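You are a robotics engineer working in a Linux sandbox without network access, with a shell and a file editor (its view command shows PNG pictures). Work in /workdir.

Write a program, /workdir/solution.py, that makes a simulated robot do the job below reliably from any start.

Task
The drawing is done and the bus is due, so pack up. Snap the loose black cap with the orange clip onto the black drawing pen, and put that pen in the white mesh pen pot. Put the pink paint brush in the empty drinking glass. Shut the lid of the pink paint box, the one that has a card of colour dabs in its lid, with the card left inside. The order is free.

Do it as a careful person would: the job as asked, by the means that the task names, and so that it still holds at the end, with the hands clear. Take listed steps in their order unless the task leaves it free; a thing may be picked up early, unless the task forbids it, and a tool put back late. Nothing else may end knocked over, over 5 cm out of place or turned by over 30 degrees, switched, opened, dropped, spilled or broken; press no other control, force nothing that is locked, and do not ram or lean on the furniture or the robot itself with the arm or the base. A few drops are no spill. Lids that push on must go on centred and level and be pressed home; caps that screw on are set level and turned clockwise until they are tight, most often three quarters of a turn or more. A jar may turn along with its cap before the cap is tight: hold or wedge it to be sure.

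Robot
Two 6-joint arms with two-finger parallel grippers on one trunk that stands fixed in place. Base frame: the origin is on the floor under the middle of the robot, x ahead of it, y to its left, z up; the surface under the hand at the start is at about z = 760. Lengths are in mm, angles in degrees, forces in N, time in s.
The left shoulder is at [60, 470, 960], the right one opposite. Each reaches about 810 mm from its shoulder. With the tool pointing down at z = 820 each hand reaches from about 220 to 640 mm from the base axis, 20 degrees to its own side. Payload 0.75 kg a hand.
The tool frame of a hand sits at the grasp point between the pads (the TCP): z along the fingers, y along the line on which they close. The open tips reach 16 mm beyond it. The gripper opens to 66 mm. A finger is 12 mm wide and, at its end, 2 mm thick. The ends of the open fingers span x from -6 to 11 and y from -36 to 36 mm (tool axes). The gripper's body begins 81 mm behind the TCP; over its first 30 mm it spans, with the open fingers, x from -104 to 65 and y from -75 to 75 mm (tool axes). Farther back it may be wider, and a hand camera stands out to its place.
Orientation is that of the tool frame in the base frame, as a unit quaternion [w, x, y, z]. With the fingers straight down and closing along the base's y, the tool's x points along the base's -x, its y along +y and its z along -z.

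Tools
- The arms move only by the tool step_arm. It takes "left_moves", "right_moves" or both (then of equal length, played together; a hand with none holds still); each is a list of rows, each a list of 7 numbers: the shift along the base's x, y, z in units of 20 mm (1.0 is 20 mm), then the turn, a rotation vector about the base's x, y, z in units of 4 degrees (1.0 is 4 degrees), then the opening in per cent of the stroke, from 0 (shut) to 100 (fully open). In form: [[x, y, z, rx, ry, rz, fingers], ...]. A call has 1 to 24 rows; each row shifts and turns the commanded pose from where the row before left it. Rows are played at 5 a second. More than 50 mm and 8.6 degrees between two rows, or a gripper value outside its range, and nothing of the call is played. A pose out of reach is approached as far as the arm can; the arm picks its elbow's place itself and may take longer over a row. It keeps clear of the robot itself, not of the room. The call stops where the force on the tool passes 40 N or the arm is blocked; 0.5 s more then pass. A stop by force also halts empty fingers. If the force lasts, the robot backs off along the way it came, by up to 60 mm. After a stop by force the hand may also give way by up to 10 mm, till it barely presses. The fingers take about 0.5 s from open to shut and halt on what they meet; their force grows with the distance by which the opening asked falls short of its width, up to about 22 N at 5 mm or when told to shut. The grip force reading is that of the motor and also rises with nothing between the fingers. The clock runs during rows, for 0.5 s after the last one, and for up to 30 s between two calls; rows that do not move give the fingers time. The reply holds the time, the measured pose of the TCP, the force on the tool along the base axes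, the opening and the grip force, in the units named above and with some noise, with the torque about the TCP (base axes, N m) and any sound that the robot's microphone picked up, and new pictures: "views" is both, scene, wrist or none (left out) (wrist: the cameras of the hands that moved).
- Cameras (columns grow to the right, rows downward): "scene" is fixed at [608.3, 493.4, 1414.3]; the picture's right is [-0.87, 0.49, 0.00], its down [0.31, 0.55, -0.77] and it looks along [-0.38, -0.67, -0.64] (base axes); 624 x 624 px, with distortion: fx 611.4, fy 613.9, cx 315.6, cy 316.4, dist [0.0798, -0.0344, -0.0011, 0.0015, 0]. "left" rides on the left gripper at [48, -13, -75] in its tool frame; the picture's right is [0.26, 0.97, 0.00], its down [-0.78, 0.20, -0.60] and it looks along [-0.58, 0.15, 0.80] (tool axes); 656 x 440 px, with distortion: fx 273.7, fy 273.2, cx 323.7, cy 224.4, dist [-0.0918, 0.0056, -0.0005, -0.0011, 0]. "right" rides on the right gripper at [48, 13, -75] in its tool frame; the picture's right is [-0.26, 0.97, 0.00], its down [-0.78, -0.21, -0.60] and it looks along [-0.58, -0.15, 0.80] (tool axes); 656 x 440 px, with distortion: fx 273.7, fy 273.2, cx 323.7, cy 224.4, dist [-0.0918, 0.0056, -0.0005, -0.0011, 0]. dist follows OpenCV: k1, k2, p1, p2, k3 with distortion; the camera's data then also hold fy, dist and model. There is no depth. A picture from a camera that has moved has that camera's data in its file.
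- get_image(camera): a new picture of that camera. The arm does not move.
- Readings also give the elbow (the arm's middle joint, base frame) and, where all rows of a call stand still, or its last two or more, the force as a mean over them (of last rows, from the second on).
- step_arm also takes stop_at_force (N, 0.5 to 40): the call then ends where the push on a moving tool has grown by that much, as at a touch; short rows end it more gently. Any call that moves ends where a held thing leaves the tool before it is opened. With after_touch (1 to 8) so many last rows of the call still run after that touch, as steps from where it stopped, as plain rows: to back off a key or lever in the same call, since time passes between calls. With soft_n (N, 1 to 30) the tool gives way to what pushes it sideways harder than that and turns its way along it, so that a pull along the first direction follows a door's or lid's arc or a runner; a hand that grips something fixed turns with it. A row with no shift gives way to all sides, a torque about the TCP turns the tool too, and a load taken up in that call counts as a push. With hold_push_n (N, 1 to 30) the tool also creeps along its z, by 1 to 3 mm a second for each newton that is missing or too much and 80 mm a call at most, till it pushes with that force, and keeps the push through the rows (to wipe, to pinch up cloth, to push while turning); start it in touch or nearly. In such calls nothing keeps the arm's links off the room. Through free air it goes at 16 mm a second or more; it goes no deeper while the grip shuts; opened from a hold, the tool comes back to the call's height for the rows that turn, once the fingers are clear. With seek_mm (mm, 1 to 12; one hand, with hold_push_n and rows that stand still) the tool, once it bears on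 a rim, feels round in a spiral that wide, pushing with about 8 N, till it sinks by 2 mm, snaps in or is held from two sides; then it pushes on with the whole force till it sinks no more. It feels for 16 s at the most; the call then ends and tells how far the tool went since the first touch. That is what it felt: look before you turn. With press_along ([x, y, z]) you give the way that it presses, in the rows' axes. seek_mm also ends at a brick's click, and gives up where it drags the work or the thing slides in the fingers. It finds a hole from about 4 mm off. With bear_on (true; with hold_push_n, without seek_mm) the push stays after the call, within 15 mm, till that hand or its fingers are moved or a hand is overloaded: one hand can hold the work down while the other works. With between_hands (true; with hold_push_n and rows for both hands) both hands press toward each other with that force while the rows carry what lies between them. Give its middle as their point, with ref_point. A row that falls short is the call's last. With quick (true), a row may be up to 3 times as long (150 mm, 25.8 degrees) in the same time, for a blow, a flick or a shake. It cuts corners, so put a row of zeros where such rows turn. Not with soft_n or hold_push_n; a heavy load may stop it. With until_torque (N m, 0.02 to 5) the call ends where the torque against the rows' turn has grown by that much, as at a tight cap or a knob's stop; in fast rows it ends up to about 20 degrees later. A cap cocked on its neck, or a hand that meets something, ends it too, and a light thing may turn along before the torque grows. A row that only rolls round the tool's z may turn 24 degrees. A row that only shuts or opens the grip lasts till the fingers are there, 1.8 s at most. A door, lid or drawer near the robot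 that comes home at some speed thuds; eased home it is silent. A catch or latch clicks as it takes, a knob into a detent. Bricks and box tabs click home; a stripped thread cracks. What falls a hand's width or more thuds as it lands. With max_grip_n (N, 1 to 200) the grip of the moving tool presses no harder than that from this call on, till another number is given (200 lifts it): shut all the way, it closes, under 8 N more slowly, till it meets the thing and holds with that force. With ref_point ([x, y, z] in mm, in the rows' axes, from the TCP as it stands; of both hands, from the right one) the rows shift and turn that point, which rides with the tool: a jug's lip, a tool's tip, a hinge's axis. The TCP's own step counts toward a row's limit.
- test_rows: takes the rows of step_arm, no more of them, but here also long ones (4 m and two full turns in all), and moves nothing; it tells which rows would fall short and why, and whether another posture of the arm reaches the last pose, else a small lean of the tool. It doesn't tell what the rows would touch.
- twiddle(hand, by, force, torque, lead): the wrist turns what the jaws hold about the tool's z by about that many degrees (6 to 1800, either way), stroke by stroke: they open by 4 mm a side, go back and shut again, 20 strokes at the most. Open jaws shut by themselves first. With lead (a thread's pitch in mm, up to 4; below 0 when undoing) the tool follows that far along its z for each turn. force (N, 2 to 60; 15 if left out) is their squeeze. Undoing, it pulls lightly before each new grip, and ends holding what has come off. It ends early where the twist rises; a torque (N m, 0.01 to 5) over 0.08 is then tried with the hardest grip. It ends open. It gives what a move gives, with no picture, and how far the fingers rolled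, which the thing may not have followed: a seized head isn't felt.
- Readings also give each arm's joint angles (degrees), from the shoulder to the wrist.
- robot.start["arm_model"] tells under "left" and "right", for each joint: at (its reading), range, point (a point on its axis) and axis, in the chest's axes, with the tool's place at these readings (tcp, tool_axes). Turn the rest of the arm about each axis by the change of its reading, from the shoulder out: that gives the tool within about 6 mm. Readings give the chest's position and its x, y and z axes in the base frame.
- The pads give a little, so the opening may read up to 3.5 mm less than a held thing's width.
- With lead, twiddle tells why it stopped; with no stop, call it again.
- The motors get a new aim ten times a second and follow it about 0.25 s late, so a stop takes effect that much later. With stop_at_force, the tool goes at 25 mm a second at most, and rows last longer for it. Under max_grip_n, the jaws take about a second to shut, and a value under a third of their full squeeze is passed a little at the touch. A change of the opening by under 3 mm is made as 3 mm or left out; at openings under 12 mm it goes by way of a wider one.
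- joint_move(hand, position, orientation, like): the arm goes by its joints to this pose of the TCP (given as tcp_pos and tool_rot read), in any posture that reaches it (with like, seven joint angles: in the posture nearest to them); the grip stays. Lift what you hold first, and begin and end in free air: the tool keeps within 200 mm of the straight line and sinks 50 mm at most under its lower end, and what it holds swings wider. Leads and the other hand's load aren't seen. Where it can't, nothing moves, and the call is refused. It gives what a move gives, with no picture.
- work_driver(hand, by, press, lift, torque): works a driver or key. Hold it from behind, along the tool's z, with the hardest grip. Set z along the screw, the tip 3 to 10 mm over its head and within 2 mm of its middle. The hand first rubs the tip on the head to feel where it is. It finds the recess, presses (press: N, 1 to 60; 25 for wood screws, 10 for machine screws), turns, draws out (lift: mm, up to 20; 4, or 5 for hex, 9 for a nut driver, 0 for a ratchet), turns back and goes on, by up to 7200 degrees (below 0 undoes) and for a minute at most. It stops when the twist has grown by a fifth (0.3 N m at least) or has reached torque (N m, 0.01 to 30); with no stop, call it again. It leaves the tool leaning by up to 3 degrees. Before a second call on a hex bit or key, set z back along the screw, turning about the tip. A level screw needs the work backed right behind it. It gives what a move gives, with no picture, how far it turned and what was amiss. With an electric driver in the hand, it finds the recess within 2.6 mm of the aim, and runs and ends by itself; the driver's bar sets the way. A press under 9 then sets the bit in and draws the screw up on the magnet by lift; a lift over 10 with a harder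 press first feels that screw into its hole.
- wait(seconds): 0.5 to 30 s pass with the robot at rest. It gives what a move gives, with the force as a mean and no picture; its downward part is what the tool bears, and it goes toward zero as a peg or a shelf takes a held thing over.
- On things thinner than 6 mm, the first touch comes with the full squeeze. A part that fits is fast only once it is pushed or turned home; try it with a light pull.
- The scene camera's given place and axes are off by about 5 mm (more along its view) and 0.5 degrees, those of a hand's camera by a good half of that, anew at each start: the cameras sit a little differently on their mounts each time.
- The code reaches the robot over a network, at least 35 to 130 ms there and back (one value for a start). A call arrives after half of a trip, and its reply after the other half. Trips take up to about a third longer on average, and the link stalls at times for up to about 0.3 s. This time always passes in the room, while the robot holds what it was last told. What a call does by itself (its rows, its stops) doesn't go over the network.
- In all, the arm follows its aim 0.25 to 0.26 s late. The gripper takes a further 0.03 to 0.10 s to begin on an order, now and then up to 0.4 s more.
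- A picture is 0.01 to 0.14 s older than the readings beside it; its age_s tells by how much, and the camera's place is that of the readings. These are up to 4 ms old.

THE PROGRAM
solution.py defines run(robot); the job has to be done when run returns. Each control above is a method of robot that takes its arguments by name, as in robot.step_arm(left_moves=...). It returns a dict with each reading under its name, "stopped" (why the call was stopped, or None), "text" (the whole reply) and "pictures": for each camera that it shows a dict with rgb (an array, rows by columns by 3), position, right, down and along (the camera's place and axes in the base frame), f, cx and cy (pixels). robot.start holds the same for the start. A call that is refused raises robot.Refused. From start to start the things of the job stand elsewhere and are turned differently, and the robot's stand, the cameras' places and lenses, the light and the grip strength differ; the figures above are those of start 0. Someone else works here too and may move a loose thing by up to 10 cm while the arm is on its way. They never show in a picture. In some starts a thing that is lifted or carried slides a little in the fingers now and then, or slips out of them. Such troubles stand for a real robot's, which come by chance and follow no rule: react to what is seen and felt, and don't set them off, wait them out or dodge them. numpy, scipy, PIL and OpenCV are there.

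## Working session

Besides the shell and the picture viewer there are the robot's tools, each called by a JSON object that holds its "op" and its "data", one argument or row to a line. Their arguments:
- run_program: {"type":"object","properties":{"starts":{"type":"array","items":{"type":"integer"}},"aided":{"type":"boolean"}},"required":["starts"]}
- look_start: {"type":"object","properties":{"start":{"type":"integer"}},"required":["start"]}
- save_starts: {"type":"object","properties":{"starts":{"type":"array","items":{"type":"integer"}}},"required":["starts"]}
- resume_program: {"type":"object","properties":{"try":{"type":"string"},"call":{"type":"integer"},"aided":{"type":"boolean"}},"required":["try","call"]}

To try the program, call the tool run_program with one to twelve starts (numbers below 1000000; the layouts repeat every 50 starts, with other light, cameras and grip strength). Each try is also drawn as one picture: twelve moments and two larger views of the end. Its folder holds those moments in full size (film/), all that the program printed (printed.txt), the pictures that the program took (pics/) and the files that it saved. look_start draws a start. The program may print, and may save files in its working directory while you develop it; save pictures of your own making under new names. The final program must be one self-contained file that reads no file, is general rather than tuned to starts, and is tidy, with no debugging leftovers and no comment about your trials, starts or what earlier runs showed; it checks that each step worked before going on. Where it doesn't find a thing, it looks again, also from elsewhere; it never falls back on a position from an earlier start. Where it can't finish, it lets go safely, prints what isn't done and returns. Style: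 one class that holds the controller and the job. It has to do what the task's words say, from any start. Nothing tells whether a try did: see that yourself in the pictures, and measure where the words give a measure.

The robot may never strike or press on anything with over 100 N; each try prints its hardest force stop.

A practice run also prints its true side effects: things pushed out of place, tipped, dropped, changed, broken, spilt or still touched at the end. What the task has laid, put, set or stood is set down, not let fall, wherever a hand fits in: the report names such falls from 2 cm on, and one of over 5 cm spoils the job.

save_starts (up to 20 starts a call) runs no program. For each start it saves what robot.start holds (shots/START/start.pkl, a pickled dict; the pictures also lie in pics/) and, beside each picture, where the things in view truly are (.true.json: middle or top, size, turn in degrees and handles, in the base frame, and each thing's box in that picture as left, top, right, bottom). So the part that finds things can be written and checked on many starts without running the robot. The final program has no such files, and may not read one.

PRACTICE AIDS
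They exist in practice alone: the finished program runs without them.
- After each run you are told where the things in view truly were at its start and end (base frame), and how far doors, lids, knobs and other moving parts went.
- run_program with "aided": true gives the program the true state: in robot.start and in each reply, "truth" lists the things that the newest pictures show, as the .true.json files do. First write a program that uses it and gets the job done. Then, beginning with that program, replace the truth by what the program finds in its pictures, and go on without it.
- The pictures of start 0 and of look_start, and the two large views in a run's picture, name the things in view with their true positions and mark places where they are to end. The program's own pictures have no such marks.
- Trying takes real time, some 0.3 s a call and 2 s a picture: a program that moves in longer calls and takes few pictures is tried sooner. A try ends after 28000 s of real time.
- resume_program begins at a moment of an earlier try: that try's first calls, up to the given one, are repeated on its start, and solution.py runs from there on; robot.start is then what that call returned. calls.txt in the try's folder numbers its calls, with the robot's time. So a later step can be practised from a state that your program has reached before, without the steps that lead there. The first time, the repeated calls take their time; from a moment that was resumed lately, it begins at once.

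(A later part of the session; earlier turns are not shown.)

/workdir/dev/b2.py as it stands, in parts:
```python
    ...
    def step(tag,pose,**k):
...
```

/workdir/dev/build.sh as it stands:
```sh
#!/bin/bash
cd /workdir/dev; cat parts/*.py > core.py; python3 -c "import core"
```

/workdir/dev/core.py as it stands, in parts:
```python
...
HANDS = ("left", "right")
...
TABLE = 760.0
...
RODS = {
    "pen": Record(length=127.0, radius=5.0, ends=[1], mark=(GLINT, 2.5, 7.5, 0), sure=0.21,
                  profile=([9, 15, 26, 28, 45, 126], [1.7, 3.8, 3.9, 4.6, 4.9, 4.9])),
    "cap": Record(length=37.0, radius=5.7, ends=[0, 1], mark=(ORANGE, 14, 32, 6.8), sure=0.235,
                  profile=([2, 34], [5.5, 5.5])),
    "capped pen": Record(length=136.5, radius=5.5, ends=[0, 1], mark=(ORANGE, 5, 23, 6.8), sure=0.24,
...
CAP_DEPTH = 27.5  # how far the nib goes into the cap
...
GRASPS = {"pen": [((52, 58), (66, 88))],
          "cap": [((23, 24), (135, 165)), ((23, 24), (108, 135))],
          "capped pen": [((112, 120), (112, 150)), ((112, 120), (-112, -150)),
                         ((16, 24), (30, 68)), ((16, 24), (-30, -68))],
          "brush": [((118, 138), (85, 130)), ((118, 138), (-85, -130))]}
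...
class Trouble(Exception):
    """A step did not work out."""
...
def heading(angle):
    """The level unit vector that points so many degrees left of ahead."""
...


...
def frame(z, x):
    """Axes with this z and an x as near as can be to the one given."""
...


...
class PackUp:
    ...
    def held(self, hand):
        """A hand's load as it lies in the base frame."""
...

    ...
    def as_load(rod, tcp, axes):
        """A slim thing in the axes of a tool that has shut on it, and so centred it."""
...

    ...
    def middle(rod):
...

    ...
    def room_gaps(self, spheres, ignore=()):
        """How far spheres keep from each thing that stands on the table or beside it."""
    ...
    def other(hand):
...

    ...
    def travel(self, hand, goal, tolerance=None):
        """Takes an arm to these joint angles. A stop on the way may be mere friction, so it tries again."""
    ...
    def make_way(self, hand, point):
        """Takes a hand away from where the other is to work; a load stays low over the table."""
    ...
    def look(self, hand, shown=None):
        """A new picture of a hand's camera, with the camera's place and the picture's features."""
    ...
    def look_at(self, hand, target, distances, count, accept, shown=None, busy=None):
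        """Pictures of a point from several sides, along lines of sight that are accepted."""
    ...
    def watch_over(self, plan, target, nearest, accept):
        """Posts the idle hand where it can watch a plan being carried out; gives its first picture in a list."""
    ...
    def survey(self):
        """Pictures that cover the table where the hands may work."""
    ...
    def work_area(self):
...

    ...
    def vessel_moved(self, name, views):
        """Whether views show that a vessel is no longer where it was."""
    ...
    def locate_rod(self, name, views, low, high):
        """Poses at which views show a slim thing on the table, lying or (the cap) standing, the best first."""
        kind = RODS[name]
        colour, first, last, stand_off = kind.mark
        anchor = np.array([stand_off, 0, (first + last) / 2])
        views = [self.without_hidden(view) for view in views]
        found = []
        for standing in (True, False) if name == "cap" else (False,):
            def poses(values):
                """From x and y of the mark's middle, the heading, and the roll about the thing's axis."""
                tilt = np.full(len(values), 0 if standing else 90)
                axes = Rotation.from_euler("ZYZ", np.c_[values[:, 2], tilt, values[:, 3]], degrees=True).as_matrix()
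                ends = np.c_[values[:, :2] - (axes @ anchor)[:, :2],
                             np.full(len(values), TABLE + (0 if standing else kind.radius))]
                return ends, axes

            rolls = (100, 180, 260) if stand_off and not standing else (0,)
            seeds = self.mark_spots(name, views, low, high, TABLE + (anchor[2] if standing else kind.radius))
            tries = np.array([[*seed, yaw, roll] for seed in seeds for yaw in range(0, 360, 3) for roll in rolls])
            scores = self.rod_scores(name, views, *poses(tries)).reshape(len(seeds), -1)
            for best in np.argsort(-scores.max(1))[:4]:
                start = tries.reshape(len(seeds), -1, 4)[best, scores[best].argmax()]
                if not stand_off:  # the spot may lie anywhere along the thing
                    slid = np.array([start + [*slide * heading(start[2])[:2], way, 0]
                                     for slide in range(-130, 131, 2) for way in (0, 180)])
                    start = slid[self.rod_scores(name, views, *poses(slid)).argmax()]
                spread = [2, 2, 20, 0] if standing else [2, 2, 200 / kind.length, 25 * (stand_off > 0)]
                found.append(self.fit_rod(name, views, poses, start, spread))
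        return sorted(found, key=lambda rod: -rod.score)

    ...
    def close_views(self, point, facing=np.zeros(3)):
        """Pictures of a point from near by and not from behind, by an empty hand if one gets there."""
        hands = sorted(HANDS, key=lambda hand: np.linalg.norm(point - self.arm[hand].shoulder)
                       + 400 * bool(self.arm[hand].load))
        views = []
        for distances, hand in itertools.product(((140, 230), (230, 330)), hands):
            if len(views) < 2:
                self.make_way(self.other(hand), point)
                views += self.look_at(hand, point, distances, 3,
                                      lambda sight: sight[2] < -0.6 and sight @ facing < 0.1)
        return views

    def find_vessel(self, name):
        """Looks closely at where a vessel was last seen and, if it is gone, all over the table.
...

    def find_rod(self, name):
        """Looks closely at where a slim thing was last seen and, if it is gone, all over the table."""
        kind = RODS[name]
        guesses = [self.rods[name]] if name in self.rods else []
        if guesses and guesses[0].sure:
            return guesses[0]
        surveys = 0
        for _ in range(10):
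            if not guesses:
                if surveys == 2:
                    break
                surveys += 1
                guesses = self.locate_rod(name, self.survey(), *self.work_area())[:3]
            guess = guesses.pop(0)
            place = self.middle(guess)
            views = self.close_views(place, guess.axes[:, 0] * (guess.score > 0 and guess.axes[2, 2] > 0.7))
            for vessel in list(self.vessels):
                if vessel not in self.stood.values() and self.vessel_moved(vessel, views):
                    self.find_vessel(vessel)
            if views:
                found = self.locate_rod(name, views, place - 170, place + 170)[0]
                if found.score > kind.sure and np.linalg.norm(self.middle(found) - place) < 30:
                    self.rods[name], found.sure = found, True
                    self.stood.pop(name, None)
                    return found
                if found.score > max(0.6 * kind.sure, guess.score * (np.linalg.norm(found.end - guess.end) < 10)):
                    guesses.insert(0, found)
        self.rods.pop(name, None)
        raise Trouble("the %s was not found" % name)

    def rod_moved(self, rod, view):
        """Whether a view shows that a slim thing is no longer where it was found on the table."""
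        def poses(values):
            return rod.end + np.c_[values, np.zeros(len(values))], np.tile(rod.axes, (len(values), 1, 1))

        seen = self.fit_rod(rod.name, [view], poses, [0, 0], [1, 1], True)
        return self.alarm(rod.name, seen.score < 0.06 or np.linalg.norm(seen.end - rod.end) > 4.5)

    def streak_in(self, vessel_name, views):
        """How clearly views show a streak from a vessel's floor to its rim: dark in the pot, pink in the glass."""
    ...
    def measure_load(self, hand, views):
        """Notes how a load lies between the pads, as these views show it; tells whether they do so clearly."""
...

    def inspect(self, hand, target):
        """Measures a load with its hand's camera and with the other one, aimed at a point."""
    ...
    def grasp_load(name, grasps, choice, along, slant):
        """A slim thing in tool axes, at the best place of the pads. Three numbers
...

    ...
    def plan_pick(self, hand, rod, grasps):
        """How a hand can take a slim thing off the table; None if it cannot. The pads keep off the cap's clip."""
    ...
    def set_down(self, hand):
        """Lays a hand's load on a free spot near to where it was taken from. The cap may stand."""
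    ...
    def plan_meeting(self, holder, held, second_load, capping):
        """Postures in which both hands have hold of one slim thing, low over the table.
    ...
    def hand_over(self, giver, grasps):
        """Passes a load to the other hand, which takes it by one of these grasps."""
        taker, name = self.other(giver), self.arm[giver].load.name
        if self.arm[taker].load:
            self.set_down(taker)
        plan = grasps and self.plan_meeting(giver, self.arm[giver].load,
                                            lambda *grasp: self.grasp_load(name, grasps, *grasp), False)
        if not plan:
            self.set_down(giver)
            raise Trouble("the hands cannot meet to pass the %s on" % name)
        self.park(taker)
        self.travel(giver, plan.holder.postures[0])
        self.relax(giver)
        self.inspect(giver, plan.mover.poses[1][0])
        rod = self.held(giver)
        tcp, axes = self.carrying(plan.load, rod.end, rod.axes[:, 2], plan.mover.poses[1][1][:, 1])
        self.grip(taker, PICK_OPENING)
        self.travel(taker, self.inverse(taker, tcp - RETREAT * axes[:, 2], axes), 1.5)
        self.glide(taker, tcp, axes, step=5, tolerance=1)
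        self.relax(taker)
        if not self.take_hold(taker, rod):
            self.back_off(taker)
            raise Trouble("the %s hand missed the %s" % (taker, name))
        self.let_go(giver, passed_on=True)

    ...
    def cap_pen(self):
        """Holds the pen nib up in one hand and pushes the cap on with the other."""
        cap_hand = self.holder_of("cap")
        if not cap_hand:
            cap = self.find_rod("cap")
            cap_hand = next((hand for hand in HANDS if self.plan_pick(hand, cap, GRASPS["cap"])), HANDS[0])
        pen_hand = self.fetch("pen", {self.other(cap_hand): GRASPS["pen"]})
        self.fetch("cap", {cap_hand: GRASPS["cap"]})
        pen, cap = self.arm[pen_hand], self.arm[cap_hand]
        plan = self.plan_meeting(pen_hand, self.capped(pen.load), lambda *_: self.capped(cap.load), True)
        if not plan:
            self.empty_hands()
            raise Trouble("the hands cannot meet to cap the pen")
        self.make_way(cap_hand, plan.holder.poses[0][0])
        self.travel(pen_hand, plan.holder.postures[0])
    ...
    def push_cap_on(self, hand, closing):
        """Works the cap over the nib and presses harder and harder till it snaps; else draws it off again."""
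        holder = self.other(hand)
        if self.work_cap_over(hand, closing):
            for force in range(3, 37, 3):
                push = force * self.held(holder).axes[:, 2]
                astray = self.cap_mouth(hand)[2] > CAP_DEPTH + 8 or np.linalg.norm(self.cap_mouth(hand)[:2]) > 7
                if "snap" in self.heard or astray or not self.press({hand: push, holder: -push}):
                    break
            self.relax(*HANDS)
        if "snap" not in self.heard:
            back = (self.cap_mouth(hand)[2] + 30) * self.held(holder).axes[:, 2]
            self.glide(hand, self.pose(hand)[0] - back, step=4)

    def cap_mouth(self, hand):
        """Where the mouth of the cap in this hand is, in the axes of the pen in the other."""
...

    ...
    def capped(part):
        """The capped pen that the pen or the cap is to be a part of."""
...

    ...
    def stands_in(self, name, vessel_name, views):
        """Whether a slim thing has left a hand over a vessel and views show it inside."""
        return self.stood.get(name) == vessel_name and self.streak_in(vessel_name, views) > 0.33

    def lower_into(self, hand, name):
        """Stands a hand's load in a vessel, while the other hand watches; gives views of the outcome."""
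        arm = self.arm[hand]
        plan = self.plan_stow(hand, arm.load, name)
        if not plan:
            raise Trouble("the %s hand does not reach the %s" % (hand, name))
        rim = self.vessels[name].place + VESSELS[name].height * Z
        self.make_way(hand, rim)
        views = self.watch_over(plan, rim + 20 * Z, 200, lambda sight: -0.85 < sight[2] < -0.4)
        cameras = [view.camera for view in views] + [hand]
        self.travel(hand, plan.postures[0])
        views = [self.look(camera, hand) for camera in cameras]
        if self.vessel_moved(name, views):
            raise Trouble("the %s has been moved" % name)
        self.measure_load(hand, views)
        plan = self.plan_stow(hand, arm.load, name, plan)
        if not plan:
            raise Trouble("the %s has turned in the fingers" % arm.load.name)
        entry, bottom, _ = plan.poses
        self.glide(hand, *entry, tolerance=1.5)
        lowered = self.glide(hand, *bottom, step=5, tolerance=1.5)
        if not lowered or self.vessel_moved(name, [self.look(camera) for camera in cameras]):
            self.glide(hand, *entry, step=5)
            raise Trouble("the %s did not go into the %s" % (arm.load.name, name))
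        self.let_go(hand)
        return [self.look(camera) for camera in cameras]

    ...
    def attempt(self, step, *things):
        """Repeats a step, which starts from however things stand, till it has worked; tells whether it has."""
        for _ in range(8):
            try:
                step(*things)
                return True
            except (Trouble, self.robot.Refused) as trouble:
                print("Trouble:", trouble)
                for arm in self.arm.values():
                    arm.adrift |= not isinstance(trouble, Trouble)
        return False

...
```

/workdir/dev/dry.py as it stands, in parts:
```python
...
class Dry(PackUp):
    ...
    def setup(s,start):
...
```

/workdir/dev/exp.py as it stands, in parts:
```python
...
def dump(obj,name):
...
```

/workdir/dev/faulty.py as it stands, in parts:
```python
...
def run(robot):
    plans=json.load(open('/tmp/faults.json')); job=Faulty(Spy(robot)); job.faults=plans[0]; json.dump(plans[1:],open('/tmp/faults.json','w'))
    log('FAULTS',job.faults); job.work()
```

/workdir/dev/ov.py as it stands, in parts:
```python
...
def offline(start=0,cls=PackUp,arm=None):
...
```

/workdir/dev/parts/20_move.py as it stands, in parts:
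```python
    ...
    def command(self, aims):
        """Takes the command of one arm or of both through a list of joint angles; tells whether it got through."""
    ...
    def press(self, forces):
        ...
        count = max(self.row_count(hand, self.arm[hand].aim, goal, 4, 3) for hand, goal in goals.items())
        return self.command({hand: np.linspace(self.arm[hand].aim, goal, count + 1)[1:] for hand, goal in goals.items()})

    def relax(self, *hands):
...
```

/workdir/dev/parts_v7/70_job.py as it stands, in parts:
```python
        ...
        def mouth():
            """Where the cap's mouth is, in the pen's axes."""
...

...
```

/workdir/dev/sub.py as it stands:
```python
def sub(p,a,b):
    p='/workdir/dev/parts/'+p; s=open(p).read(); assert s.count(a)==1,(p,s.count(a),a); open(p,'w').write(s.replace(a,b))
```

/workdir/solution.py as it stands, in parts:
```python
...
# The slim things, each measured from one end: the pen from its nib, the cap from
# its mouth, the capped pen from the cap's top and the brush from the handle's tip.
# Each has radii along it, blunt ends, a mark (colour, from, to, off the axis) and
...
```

View /workdir/view/a.png

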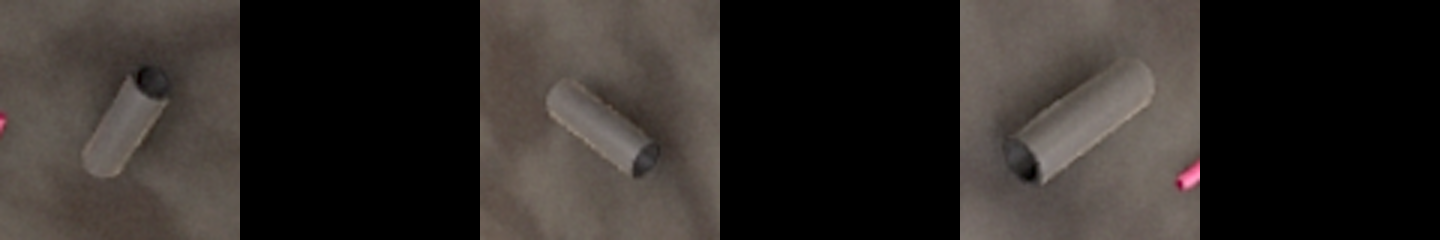

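```bash
cd /workdir/dev && export OMP_NUM_THREADS=1 && rm -rf parts_v8 && cp -r parts parts_v8 && python3 - <<'E'
from sub import sub
s=open('parts/50_find.py').read()
a=s.index('    def find_rod(self, name):'); b=s.index('    def rod_moved(self')
new='''    def guesses(self, name):
        """Where to look for a slim thing and from which side: where it was last seen, then wherever surveys suggest."""
        if name in self.rods:
            for side in (self.clip_side(self.rods[name]), Y - Z / 2, -Y - Z / 2):
                yield self.rods[name], side
        for _ in range(2):
            for rod in self.locate_rod(name, self.survey(), *self.work_area())[:3]:
                yield rod, self.clip_side(rod)

    @staticmethod
    def clip_side(rod):
        """The way that a slim thing's clip faces, if it has one and has been seen."""
        return rod.axes[:, 0] * (rod.score > 0 and RODS[rod.name].mark[3] > 0)

    def find_rod(self, name):
        """Looks closely at one guess after another, and follows up what seems to be a slim thing."""
        kind = RODS[name]
        if name in self.rods and self.rods[name].sure:
            return self.rods[name]
        for guess, side in self.guesses(name):
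            for _ in range(3):
                place = self.middle(guess)
                views = self.close_views(place, side)
                if not views:
                    break
                for vessel in list(self.vessels):
                    if vessel not in self.stood.values() and self.vessel_moved(vessel, views):
                        self.find_vessel(vessel)
                found = self.locate_rod(name, views, place - 170, place + 170)[0]
                if found.score > kind.sure and np.linalg.norm(self.middle(found) - place) < 30:
                    self.rods[name], found.sure = found, True
                    self.stood.pop(name, None)
                    return found
                if found.score < max(0.6 * kind.sure, guess.score * (np.linalg.norm(found.end - guess.end) < 10)):
                    break
                guess, side = found, self.clip_side(found)
        self.rods.pop(name, None)
        raise Trouble("the %s was not found" % name)

'''
open('parts/50_find.py','w').write(s[:a]+new+s[b:])
sub('50_find.py','''        for distances, hand in itertools.product(((140, 230), (230, 330)), hands):
            if len(views) < 2:
                self.make_way(self.other(hand), point)
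                views += self.look_at(hand, point, distances, 3,
                                      lambda sight: sight[2] < -0.6 and sight @ facing < 0.1)
''','''        for (*distances, behind), hand in itertools.product(((140, 230, 0.1), (230, 330, 0.1), (140, 280, 0.6)), hands):
            if len(views) < 2:
                self.make_way(self.other(hand), point)
                views += self.look_at(hand, point, distances, 3,
                                      lambda sight: sight[2] < -0.6 and sight @ facing < behind)
''')
sub('50_find.py','rolls = (100, 180, 260) if','rolls = range(60, 360, 60) if')
E
./build.sh; cat > t18.py <<'E'
from dry import *
import core
POS=[((23, 24), (135, 165)), ((23, 24), (108, 135))]; NEG=[((23,24),(-135,-165)),((23,24),(-108,-135))]
def go(k):
    rng=np.random.default_rng(k); start=int(rng.integers(30)); job=offline(start,Dry).setup(start); job.box.lid=0
    pen=job.rods.pop('pen')
    while True:
        p=np.r_[job.box.place[:2]+[rng.uniform(-70,90),rng.uniform(-300,-110)],TABLE+5.7]
        if job.room_gaps(np.r_[p,0][None],['cap']).min()>25: break
    yaw=rng.uniform(0,360); a=heading(yaw); cap=job.rods['cap']=Record(name='cap',end=p-18*a,axes=frame(a,-Z),score=1,sure=True)
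    out=[]
    for h in HANDS:
        for G in (POS,NEG):
            pl=job.plan_pick(h,cap,G); m=None
            if pl:
                job.arm[h].load=job.as_load(cap,*pl.poses[1]); o=job.other(h); job.arm[o].load=job.grasp_load('pen',GRASPS['pen'],0,.5,.5)
                m=job.plan_meeting(o,job.capped(job.arm[o].load),lambda *_:job.capped(job.arm[h].load),True); job.arm[h].load=job.arm[o].load=None
            out.append('%3s/%3s'%(pl and round(pl.score),m and round(m.score)) if pl else '   -   ')
    return '%2d %s yaw %3.0f  '%(start,np.round(p[:2]),yaw)+' | '.join(out)
from multiprocessing import Pool
print('left+ | left- | right+ | right-')
for l in Pool(2).imap(go,range(24)): print(l,flush=True)
E
time python3 t18.py
```

```text
left+ | left- | right+ | right-
25 [373. -62.] yaw   6     -    |    -    |  23/ 94 |  24/ 93
14 [ 482. -143.] yaw 342     -    |    -    |  11/ 93 |  14/ 93
25 [447. -34.] yaw  20     -    |    -    |    -    |    -   
24 [368. -68.] yaw 210   16/ 93 |  16/ 93 |  35/ 92 |  36/ 93
21 [412. -35.] yaw  29     -    |    -    |    -    |    -   
20 [459.  28.] yaw 103   27/ 93 |  29/ 94 |    -    |    -   
13 [440.  18.] yaw 228   13/ 94 |  11/ 94 |  28/ 92 |  34/ 92
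28 [524. 127.] yaw  81   32/ 93 |  31/ 93 |    -    |    -   
21 [456. -55.] yaw 141   14/ 93 |  17/ 93 |  25/ 92 |  26/ 93
12 [376. -55.] yaw 280     -    |    -    |  23/ 93 |  28/ 93
23 [363. -13.] yaw  54   27/ 91 |  29/ 91 |    -    |    -   
 4 [410. -56.] yaw  10     -    |    -    |    -    |   6/ 93
18 [481. -34.] yaw  65     -    |    -    |    -    |    -   
26 [467.  84.] yaw  94   36/ 94 |  35/ 93 |    -    |    -   
 4 [388. -36.] yaw 310     -    |    -    |  21/ 93 |  31/ 93
27 [353. -33.] yaw 124   31/ 93 |  37/ 93 |  28/ 93 |  28/ 93
16 [449.  -2.] yaw 125   27/ 93 |  33/ 93 |  12/ 93 |  13/ 94
22 [356. -64.] yaw 133   35/ 92 |  35/ 93 |  34/ 92 |  35/ 92
26 [445. -17.] yaw  30     -    |    -    |    -    |    -   
17 [478. -18.] yaw  22     -    |    -    |    -    |    -   
26 [414.   8.] yaw  26    9/ 93 |  18/ 93 |    -    |    -   
 9 [427. -35.] yaw  32   13/ 94 |  14/ 93 |    -    |    -   
Still running in the background as job /tmp/bash_jobs.1000/62920bdbf7b3 (pid 10329).
```

```bash
kill -- -$(cat /tmp/bash_jobs.1000/62920bdbf7b3/pid) 2>/dev/null; cd /workdir/dev && export OMP_NUM_THREADS=1 && python3 - <<'E'
from sub import sub
sub('00_head.py','((23, 24), (108, 135))]','((23, 24), (80, 135))]')
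E
./build.sh; sed -i 's/for G in (POS,NEG):/for G in (GRASPS["cap"],):/; s/range(24))/[2,4,11,12,18,19,20,21,0,1])/' t18.py; time timeout 550 python3 t18.py
```

```text
left+ | left- | right+ | right-
25 [447. -34.] yaw  20   13/ 90 |  24/ 90
21 [412. -35.] yaw  29     -    |  21/ 90
 4 [410. -56.] yaw  10   16/ 90 |  34/ 90
18 [481. -34.] yaw  65     -    |    -   
26 [445. -17.] yaw  30   16/ 91 |  20/ 88
17 [478. -18.] yaw  22     -    |   1/ 90
26 [414.   8.] yaw  26   25/ 90 |  22/ 88
 9 [427. -35.] yaw  32   18/ 94 |  30/ 91
25 [373. -62.] yaw   6   20/ 90 |  38/ 92
14 [ 482. -143.] yaw 342     -    |  25/ 93
real	2m52.278s
user	5m25.108s
sys	0m0.120s
```

```bash
cd /workdir/dev && export OMP_NUM_THREADS=1 && python3 - <<'E'
from sub import sub
sub('60_hand.py','''        if self.arm[taker].load:
            self.set_down(taker)
        plan = grasps and''','''        if grasps and self.arm[taker].load:
            self.set_down(taker)
        plan = grasps and''')
sub('70_job.py','''            cap = self.find_rod("cap")
            cap_hand = next((hand for hand in HANDS if self.plan_pick(hand, cap, GRASPS["cap"])), HANDS[0])
''','''            loose = self.find_rod("cap")
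            hands = sorted(HANDS, key=lambda hand: bool(self.arm[hand].load))
            cap_hand = next((hand for hand in hands if self.plan_pick(hand, loose, GRASPS["cap"])), hands[0])
''')
sub('70_job.py','''                astray = self.cap_mouth(hand)[2] > CAP_DEPTH + 8 or np.linalg.norm(self.cap_mouth(hand)[:2]) > 7
''','''                mouth = self.cap_mouth(hand)
                astray = mouth[2] > CAP_DEPTH + 11 or np.linalg.norm(mouth[:2]) > 7
''')
sub('70_job.py','self.streak_in(vessel_name, views) > 0.33','self.streak_in(vessel_name, views) > 0.4')
sub('70_job.py','''        views = self.watch_over(plan, rim + 20 * Z, 200, lambda sight: -0.85 < sight[2] < -0.4)
        cameras = [view.camera for view in views] + [hand]
        self.travel(hand, plan.postures[0])
        views = [self.look(camera, hand) for camera in cameras]
        if self.vessel_moved(name, views):
            raise Trouble("the %s has been moved" % name)
        self.measure_load(hand, views)
''','''        for inspected in (False, True):
            views = self.watch_over(plan, rim + 20 * Z, 200, lambda sight: -0.85 < sight[2] < -0.4)
            cameras = [view.camera for view in views] + [hand]
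            if not inspected:
                self.travel(hand, plan.postures[0])
            views = [self.look(camera, hand) for camera in cameras]
            if self.vessel_moved(name, views):
                raise Trouble("the %s has been moved" % name)
            if inspected or self.measure_load(hand, views):
                break
            self.inspect(hand, self.middle(self.held(hand)))
''')
sub('70_job.py','''        for _ in range(8):
            try:
                step(*things)
                return True
            except (Trouble, self.robot.Refused) as trouble:
                print("Trouble:", trouble)
''','''        troubles = collections.Counter()
        while sum(troubles.values()) < 10 and max(troubles.values(), default=0) < 5:
            try:
                step(*things)
                return True
            except (Trouble, self.robot.Refused) as trouble:
                print("Trouble:", trouble)
                troubles[str(trouble)] += 1
''')
E
./build.sh; awk 'length>120{print FILENAME": "FNR": "length}' parts/*.py; python3 -m pyflakes core.py 2>&1 | head; grep -h "stands in" ../runs/03*/out.txt | awk '{print $NF}' | sort -n | tr '\n' ' '
```

```text
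parts/20_move.py: 227: 121
python3.13: No module named pyflakes
-1.00 -1.00 -1.00 -1.00 -1.00 0.05 0.08 0.17 0.31 0.34 0.46 0.51 0.51 0.51 0.54 0.55 0.56 0.57 0.57 0.58 0.59 0.61 0.62 0.63 0.63 0.63 0.64 0.64 0.66 0.66 0.67 0.67 0.67 0.67 0.68 0.69 0.70 0.71 0.72 0.72 0.73 0.73 0.73 0.73 0.73 0.74 0.74 0.75 0.75 0.75 0.75 0.76 0.76 0.76 0.77 0.77 0.78 0.78 0.78 0.79 0.80 0.80 0.80 0.81 0.81 0.81 0.83 
```

```bash
cd /workdir/dev && python3 - <<'E'
from sub import sub
sub('20_move.py','''        return self.command({hand: np.linspace(self.arm[hand].aim, goal, count + 1)[1:] for hand, goal in goals.items()})
''','''        return self.command({hand: np.linspace(self.arm[hand].aim, goals[hand], count + 1)[1:] for hand in goals})
''')
import json
json.dump([[['cap',1,.5,[2,2,10]],['brush',1,.5,[15,2,20]]],
[['cap',1,.7,None],['brush',1,.5,[-12,2,-20]]],
[['cap',2,.5,None],['capped pen',2,.5,None]],
[['cap',1,.5,[0,2,-10]],['capped pen',1,.5,[3,1,12]],['brush',1,.5,[10,0,-25]]],
[['cap',1,.8,[4,0,0]],['pen',1,.5,[-6,0,8]],['brush',1,.5,[0,0,25]]],
[['cap',1,.8,[-4,0,5]],['pen',1,.5,[5,0,-8]],['brush',1,.9,None]]],open('/tmp/faults.json','w'))
E
./build.sh; cp harness_faulty.py ../solution.py; cat ../solution.py
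```

```text
import sys; sys.path.insert(0,'/workdir/dev')
from faulty import run
```

{"op": "run_program", "data": {
  "starts": [56,57,58,59,60,61],
  "aided": true
}}

```text
start 56: the program ran to its end; ended at 1038 s after 472 calls; force stops 0; side effects: none; picture: runs/041_start56/film.png
truly, at the start (base frame, mm): black drawing pen middle [480.0, -53.0, 765.0], turned 0.0 degrees; pen pot middle [560.0, -80.0, 809.0], turned -90.0 degrees; round paint brush middle [444.0, -224.0, 763.0], turned 72.0 degrees; drinking glass middle [530.0, -250.0, 813.0], turned -90.0 degrees; new paint box lid middle [489.0, 130.0, 836.0], turned to 112.7 degrees (shut 0.0, open 185.0); colour swatch card middle [487.0, 130.0, 834.0], turned -90.0 degrees; new umber paint pan middle [375.0, 142.0, 775.0], turned -90.0 degrees; new olive paint pan middle [375.0, 124.0, 775.0], turned -90.0 degrees; new sap green paint pan middle [375.0, 161.0, 775.0], turned -90.0 degrees; new sepia paint pan middle [375.0, 105.0, 775.0], turned -90.0 degrees; new sienna paint pan middle [375.0, 180.0, 775.0], turned -90.0 degrees; new indigo paint pan middle [396.0, 142.0, 775.0], turned -90.0 degrees; new turquoise paint pan middle [396.0, 124.0, 775.0], turned -90.0 degrees; new slate paint pan middle [375.0, 87.0, 775.0], turned -90.0 degrees; new sky blue paint pan middle [396.0, 161.0, 775.0], turned -90.0 degrees; new mint green paint pan middle [396.0, 105.0, 775.0], turned -90.0 degrees
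truly, at the end (base frame, mm): black drawing pen middle [570.0, -88.0, 824.0], turned 47.0 degrees; pen pot middle [560.0, -80.0, 809.0], turned -90.0 degrees; round paint brush middle [532.0, -271.0, 852.0], turned -89.0 degrees; drinking glass middle [530.0, -250.0, 813.0], turned -90.0 degrees; new paint box lid middle [398.0, 131.0, 788.0], turned to -0.0 degrees (shut 0.0, open 185.0); rosemary sprig middle [438.0, 494.0, 884.0], turned -91.0 degrees; rosemary sprig middle [441.0, 465.0, 879.0], turned -85.0 degrees; desk lamp plug middle [390.0, -360.0, 772.0], turned -90.0 degrees; glass water jug middle [459.0, 497.0, 873.0], turned -90.0 degrees; desk lamp cord middle [340.0, -482.0, 767.0]; new paint box middle [399.0, 131.0, 771.0], turned -90.0 degrees
truly, parts that move: new paint box lid turns from 0 (shut) to 185 (open) degrees: 112.7 at the start, -0 to 112.7 on the way, -0 at the end; desk lamp switch slides from 0 (shut) to 2 (open) mm: -0 at the start, -0 to -0 on the way, -0 at the end; pocket journal cover turns from 0 (shut) to 180 (open) degrees: 180 at the start, 180 to 180 on the way, 180 at the end; top sketchbook page turns from 0 (shut) to 178 (open) degrees: -0 at the start, -0 to -0 on the way, -0 at the end; used paint box lid turns from 0 (shut) to 185 (open) degrees: 183.2 at the start, 183.2 to 183.2 on the way, 183.2 at the end
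Trouble: the cap slipped out of the left hand
Trouble: the capped pen slipped out of the right hand

start 57: the program ran to its end; ended at 2162 s after 1051 calls; force stops 0; side effects: brush on the floor; brush was dropped, not set down; picture: runs/041_start57/film.png
truly, at the start (base frame, mm): black drawing pen middle [480.0, -53.0, 765.0], turned 0.0 degrees; pen pot middle [545.0, -66.0, 809.0], turned 91.0 degrees; round paint brush middle [403.0, -171.0, 763.0], turned -12.0 degrees; drinking glass middle [506.0, -291.0, 813.0], turned 111.0 degrees; new paint box lid middle [489.0, 130.0, 836.0], turned to 112.7 degrees (shut 0.0, open 185.0); colour swatch card middle [487.0, 130.0, 834.0], turned -90.0 degrees; new olive paint pan middle [375.0, 124.0, 775.0], turned -90.0 degrees; new sepia paint pan middle [375.0, 105.0, 775.0], turned -90.0 degrees; new umber paint pan middle [375.0, 142.0, 775.0], turned -90.0 degrees; new slate paint pan middle [375.0, 87.0, 775.0], turned -90.0 degrees; new sap green paint pan middle [375.0, 161.0, 775.0], turned -90.0 degrees; new turquoise paint pan middle [396.0, 124.0, 775.0], turned -90.0 degrees; new black paint pan middle [375.0, 68.0, 775.0], turned -90.0 degrees; new mint green paint pan middle [396.0, 105.0, 775.0], turned -90.0 degrees; new indigo paint pan middle [396.0, 142.0, 775.0], turned -90.0 degrees; new cobalt paint pan middle [396.0, 87.0, 775.0], turned -90.0 degrees
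truly, at the end (base frame, mm): black drawing pen middle [546.0, -60.0, 820.0], turned -39.0 degrees; pen pot middle [545.0, -66.0, 809.0], turned 92.0 degrees; drinking glass middle [498.0, -376.0, 813.0], turned 110.0 degrees; new paint box lid middle [397.0, 131.0, 788.0], turned to -0.0 degrees (shut 0.0, open 185.0); rosemary sprig middle [438.0, 494.0, 884.0], turned -91.0 degrees; rosemary sprig middle [441.0, 465.0, 879.0], turned -85.0 degrees; desk lamp plug middle [390.0, -360.0, 772.0], turned -90.0 degrees; glass water jug middle [459.0, 497.0, 873.0], turned -90.0 degrees; desk lamp cord middle [340.0, -481.0, 767.0]; new paint box middle [398.0, 131.0, 771.0], turned -90.0 degrees
truly, parts that move: new paint box lid turns from 0 (shut) to 185 (open) degrees: 112.7 at the start, -0 to 112.7 on the way, -0 at the end; pocket journal cover turns from 0 (shut) to 180 (open) degrees: 180 at the start, 180 to 180 on the way, 180 at the end; top sketchbook page turns from 0 (shut) to 178 (open) degrees: -0 at the start, -0 to -0 on the way, -0 at the end; used paint box lid turns from 0 (shut) to 185 (open) degrees: 183.2 at the start, 183.2 to 183.2 on the way, 183.2 at the end; desk lamp switch slides from 0 (shut) to 2 (open) mm: -0 at the start, -0 to -0 on the way, -0 at the end
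Trouble: the brush slipped out of the right hand
Trouble: the brush was not found
Trouble: the brush was not found
Trouble: the brush was not found
Trouble: the brush was not found
Trouble: the brush was not found
Not done: putting the brush in the glass

start 58: the program ran to its end; ended at 1166 s after 528 calls; force stops 0; side effects: pen/cap was dropped, not set down; picture: runs/041_start58/film.png
truly, at the start (base frame, mm): black drawing pen middle [480.0, -103.0, 765.0], turned 0.0 degrees; pen pot middle [560.0, -130.0, 809.0], turned -90.0 degrees; round paint brush middle [368.0, -185.0, 763.0], turned -104.0 degrees; drinking glass middle [484.0, -346.0, 813.0], turned -163.0 degrees; new paint box lid middle [489.0, 80.0, 836.0], turned to 112.7 degrees (shut 0.0, open 185.0); new olive paint pan middle [375.0, 74.0, 775.0], turned -90.0 degrees; new sepia paint pan middle [375.0, 55.0, 775.0], turned -90.0 degrees; new umber paint pan middle [375.0, 92.0, 775.0], turned -90.0 degrees; new slate paint pan middle [375.0, 37.0, 775.0], turned -90.0 degrees; new sap green paint pan middle [375.0, 111.0, 775.0], turned -90.0 degrees; new black paint pan middle [375.0, 18.0, 775.0], turned -90.0 degrees; new sienna paint pan middle [375.0, 130.0, 775.0], turned -90.0 degrees; colour swatch card middle [487.0, 80.0, 834.0], turned -90.0 degrees; new turquoise paint pan middle [396.0, 74.0, 775.0], turned -90.0 degrees; new mint green paint pan middle [396.0, 55.0, 775.0], turned -90.0 degrees; new indigo paint pan middle [396.0, 92.0, 775.0], turned -90.0 degrees
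truly, at the end (base frame, mm): black drawing pen middle [424.0, -134.0, 765.0], turned 6.0 degrees; pen pot middle [560.0, -130.0, 809.0], turned -90.0 degrees; round paint brush middle [483.0, -324.0, 852.0], turned 102.0 degrees; drinking glass middle [484.0, -346.0, 813.0], turned -163.0 degrees; new paint box lid middle [397.0, 82.0, 788.0], turned to -0.0 degrees (shut 0.0, open 185.0); desk lamp plug middle [390.0, -410.0, 772.0], turned -90.0 degrees; desk lamp cord middle [340.0, -532.0, 767.0]; new paint box middle [398.0, 82.0, 771.0], turned -91.0 degrees
truly, parts that move: new paint box lid turns from 0 (shut) to 185 (open) degrees: 112.7 at the start, 0 to 112.7 on the way, -0 at the end; pocket journal cover turns from 0 (shut) to 180 (open) degrees: 180 at the start, 180 to 180 on the way, 180 at the end; top sketchbook page turns from 0 (shut) to 178 (open) degrees: -0 at the start, -0 to -0 on the way, -0 at the end; used paint box lid turns from 0 (shut) to 185 (open) degrees: 183.2 at the start, 183.2 to 183.2 on the way, 183.2 at the end; desk lamp switch slides from 0 (shut) to 2 (open) mm: -0 at the start, -0 to -0 on the way, -0 at the end; travel journal cover turns from 0 (shut) to 174 (open) degrees: 135 at the start, 135 to 135 on the way, 135 at the end
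Trouble: the cap slipped out of the left hand
Trouble: no hand reaches the cap
Trouble: no hand reaches the cap
Trouble: no hand reaches the cap
Trouble: no hand reaches the cap
Trouble: no hand reaches the cap
Not done: capping the pen and putting it in the pot
Trouble: the brush has turned in the fingers
Trouble: the brush has turned in the fingers

start 59: the program ran to its end; ended at 829 s after 380 calls; force stops 0; side effects: none; picture: runs/041_start59/film.png
truly, at the start (base frame, mm): black drawing pen middle [480.0, -53.0, 765.0], turned 0.0 degrees; pen pot middle [540.0, -189.0, 809.0], turned -12.0 degrees; round paint brush middle [371.0, -96.0, 763.0], turned 94.0 degrees; drinking glass middle [478.0, -312.0, 813.0], turned 98.0 degrees; new paint box lid middle [489.0, 130.0, 836.0], turned to 112.7 degrees (shut 0.0, open 185.0); new slate paint pan middle [375.0, 87.0, 775.0], turned -90.0 degrees; new sepia paint pan middle [375.0, 105.0, 775.0], turned -90.0 degrees; new black paint pan middle [375.0, 68.0, 775.0], turned -90.0 degrees; new olive paint pan middle [375.0, 124.0, 775.0], turned -90.0 degrees; new umber paint pan middle [375.0, 142.0, 775.0], turned -90.0 degrees; black pen cap middle [390.0, 29.0, 778.0], turned -90.0 degrees; new cobalt paint pan middle [396.0, 87.0, 775.0], turned -90.0 degrees; new mint green paint pan middle [396.0, 105.0, 775.0], turned -90.0 degrees; new deep green paint pan middle [396.0, 68.0, 775.0], turned -90.0 degrees; new sap green paint pan middle [375.0, 161.0, 775.0], turned -90.0 degrees; new turquoise paint pan middle [396.0, 124.0, 775.0], turned -90.0 degrees
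truly, at the end (base frame, mm): black drawing pen middle [555.0, -197.0, 831.0], turned 177.0 degrees; pen pot middle [540.0, -189.0, 809.0], turned -12.0 degrees; round paint brush middle [474.0, -308.0, 868.0], turned -23.0 degrees; drinking glass middle [478.0, -312.0, 813.0], turned 99.0 degrees; new paint box lid middle [398.0, 130.0, 788.0], turned to -0.0 degrees (shut 0.0, open 185.0); desk lamp plug middle [390.0, -360.0, 772.0], turned -90.0 degrees; glass water jug middle [459.0, 497.0, 873.0], turned -90.0 degrees; desk lamp cord middle [340.0, -481.0, 767.0]; new paint box middle [399.0, 130.0, 771.0], turned -90.0 degrees
truly, parts that move: new paint box lid turns from 0 (shut) to 185 (open) degrees: 112.7 at the start, -0 to 112.7 on the way, -0 at the end; desk lamp switch slides from 0 (shut) to 2 (open) mm: -0 at the start, -0 to -0 on the way, -0 at the end; pocket journal cover turns from 0 (shut) to 180 (open) degrees: 180 at the start, 180 to 180 on the way, 180 at the end; top sketchbook page turns from 0 (shut) to 178 (open) degrees: -0 at the start, -0 to -0 on the way, -0 at the end; used paint box lid turns from 0 (shut) to 185 (open) degrees: 183.2 at the start, 183.2 to 183.2 on the way, 183.2 at the end

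start 60: the program ran to its end; ended at 681 s after 319 calls; force stops 0; side effects: none; picture: runs/041_start60/film.png
truly, at the start (base frame, mm): black drawing pen middle [480.0, 47.0, 765.0], turned 0.0 degrees; pen pot middle [560.0, 20.0, 809.0], turned -90.0 degrees; round paint brush middle [351.0, -83.0, 763.0], turned 44.0 degrees; drinking glass middle [508.0, -116.0, 813.0], turned 79.0 degrees; new paint box lid middle [489.0, 230.0, 836.0], turned to 112.7 degrees (shut 0.0, open 185.0); desk lamp plug middle [390.0, -260.0, 772.0], turned -90.0 degrees; black pen cap middle [390.0, 129.0, 778.0], turned -90.0 degrees; colour swatch card middle [487.0, 230.0, 834.0], turned -90.0 degrees; new sepia paint pan middle [375.0, 205.0, 775.0], turned -90.0 degrees; new olive paint pan middle [375.0, 224.0, 775.0], turned -90.0 degrees; new slate paint pan middle [375.0, 187.0, 775.0], turned -90.0 degrees; new umber paint pan middle [375.0, 242.0, 775.0], turned -90.0 degrees; new black paint pan middle [375.0, 168.0, 775.0], turned -90.0 degrees; new sap green paint pan middle [375.0, 261.0, 775.0], turned -90.0 degrees; new mint green paint pan middle [396.0, 205.0, 775.0], turned -90.0 degrees; new turquoise paint pan middle [396.0, 224.0, 775.0], turned -90.0 degrees
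truly, at the end (base frame, mm): black drawing pen middle [556.0, 23.0, 820.0], turned 133.0 degrees; pen pot middle [560.0, 20.0, 809.0], turned -90.0 degrees; round paint brush middle [528.0, -108.0, 851.0], turned 26.0 degrees; drinking glass middle [508.0, -116.0, 813.0], turned 79.0 degrees; new paint box lid middle [398.0, 231.0, 788.0], turned to -0.0 degrees (shut 0.0, open 185.0); desk lamp cord middle [340.0, -382.0, 767.0]; desk lamp plug middle [390.0, -260.0, 772.0], turned -90.0 degrees; new paint box middle [399.0, 231.0, 771.0], turned -90.0 degrees; rosemary sprig middle [438.0, 594.0, 884.0], turned -91.0 degrees; rosemary sprig middle [441.0, 565.0, 879.0], turned -85.0 degrees; glass water jug middle [459.0, 597.0, 873.0], turned -90.0 degrees; desk lamp middle [479.0, -590.0, 988.0], turned 110.0 degrees; desk lamp switch middle [395.0, -571.0, 782.0], slid to -0.0 (shut 0.0, open 2.0)
truly, parts that move: new paint box lid turns from 0 (shut) to 185 (open) degrees: 112.7 at the start, -0 to 112.7 on the way, -0 at the end; pocket journal cover turns from 0 (shut) to 180 (open) degrees: 180 at the start, 180 to 180 on the way, 180 at the end; top sketchbook page turns from 0 (shut) to 178 (open) degrees: -0 at the start, -0 to -0 on the way, -0 at the end; used paint box lid turns from 0 (shut) to 185 (open) degrees: 183.2 at the start, 183.2 to 183.2 on the way, 183.2 at the end; desk lamp switch slides from 0 (shut) to 2 (open) mm: -0 at the start, -0 to -0 on the way, -0 at the end

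start 61: the program ran to its end; ended at 709 s after 339 calls; force stops 1, the hardest at 40 N; side effects: none; picture: runs/041_start61/film.png
truly, at the start (base frame, mm): black drawing pen middle [530.0, -103.0, 765.0], turned 0.0 degrees; pen pot middle [610.0, -130.0, 809.0], turned -90.0 degrees; round paint brush middle [365.0, -155.0, 763.0], turned 100.0 degrees; drinking glass middle [582.0, -226.0, 813.0], turned 2.0 degrees; new paint box lid middle [539.0, 80.0, 836.0], turned to 112.7 degrees (shut 0.0, open 185.0); new olive paint pan middle [425.0, 74.0, 775.0], turned -90.0 degrees; new umber paint pan middle [425.0, 92.0, 775.0], turned -90.0 degrees; new sepia paint pan middle [425.0, 55.0, 775.0], turned -90.0 degrees; new sap green paint pan middle [425.0, 111.0, 775.0], turned -90.0 degrees; new slate paint pan middle [425.0, 37.0, 775.0], turned -90.0 degrees; new sienna paint pan middle [425.0, 130.0, 775.0], turned -90.0 degrees; new black paint pan middle [425.0, 18.0, 775.0], turned -90.0 degrees; new turquoise paint pan middle [446.0, 74.0, 775.0], turned -90.0 degrees; new indigo paint pan middle [446.0, 92.0, 775.0], turned -90.0 degrees; new mint green paint pan middle [446.0, 55.0, 775.0], turned -90.0 degrees; new sky blue paint pan middle [446.0, 111.0, 775.0], turned -90.0 degrees
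truly, at the end (base frame, mm): black drawing pen middle [627.0, -141.0, 833.0], turned -34.0 degrees; pen pot middle [610.0, -130.0, 809.0], turned -90.0 degrees; round paint brush middle [576.0, -206.0, 852.0], turned 113.0 degrees; drinking glass middle [582.0, -226.0, 813.0], turned 2.0 degrees; new paint box lid middle [447.0, 81.0, 788.0], turned to -0.0 degrees (shut 0.0, open 185.0); desk lamp plug middle [440.0, -410.0, 772.0], turned -90.0 degrees; desk lamp cord middle [390.0, -532.0, 767.0]
truly, parts that move: new paint box lid turns from 0 (shut) to 185 (open) degrees: 112.7 at the start, -0 to 112.7 on the way, -0 at the end; desk lamp switch slides from 0 (shut) to 2 (open) mm: -0 at the start, -0 to -0 on the way, -0 at the end; pocket journal cover turns from 0 (shut) to 180 (open) degrees: 180 at the start, 180 to 180 on the way, 180 at the end; top sketchbook page turns from 0 (shut) to 178 (open) degrees: -0 at the start, -0 to -0 on the way, -0 at the end; used paint box lid turns from 0 (shut) to 185 (open) degrees: 183.2 at the start, 183.2 to 183.2 on the way, 183.2 at the end
```

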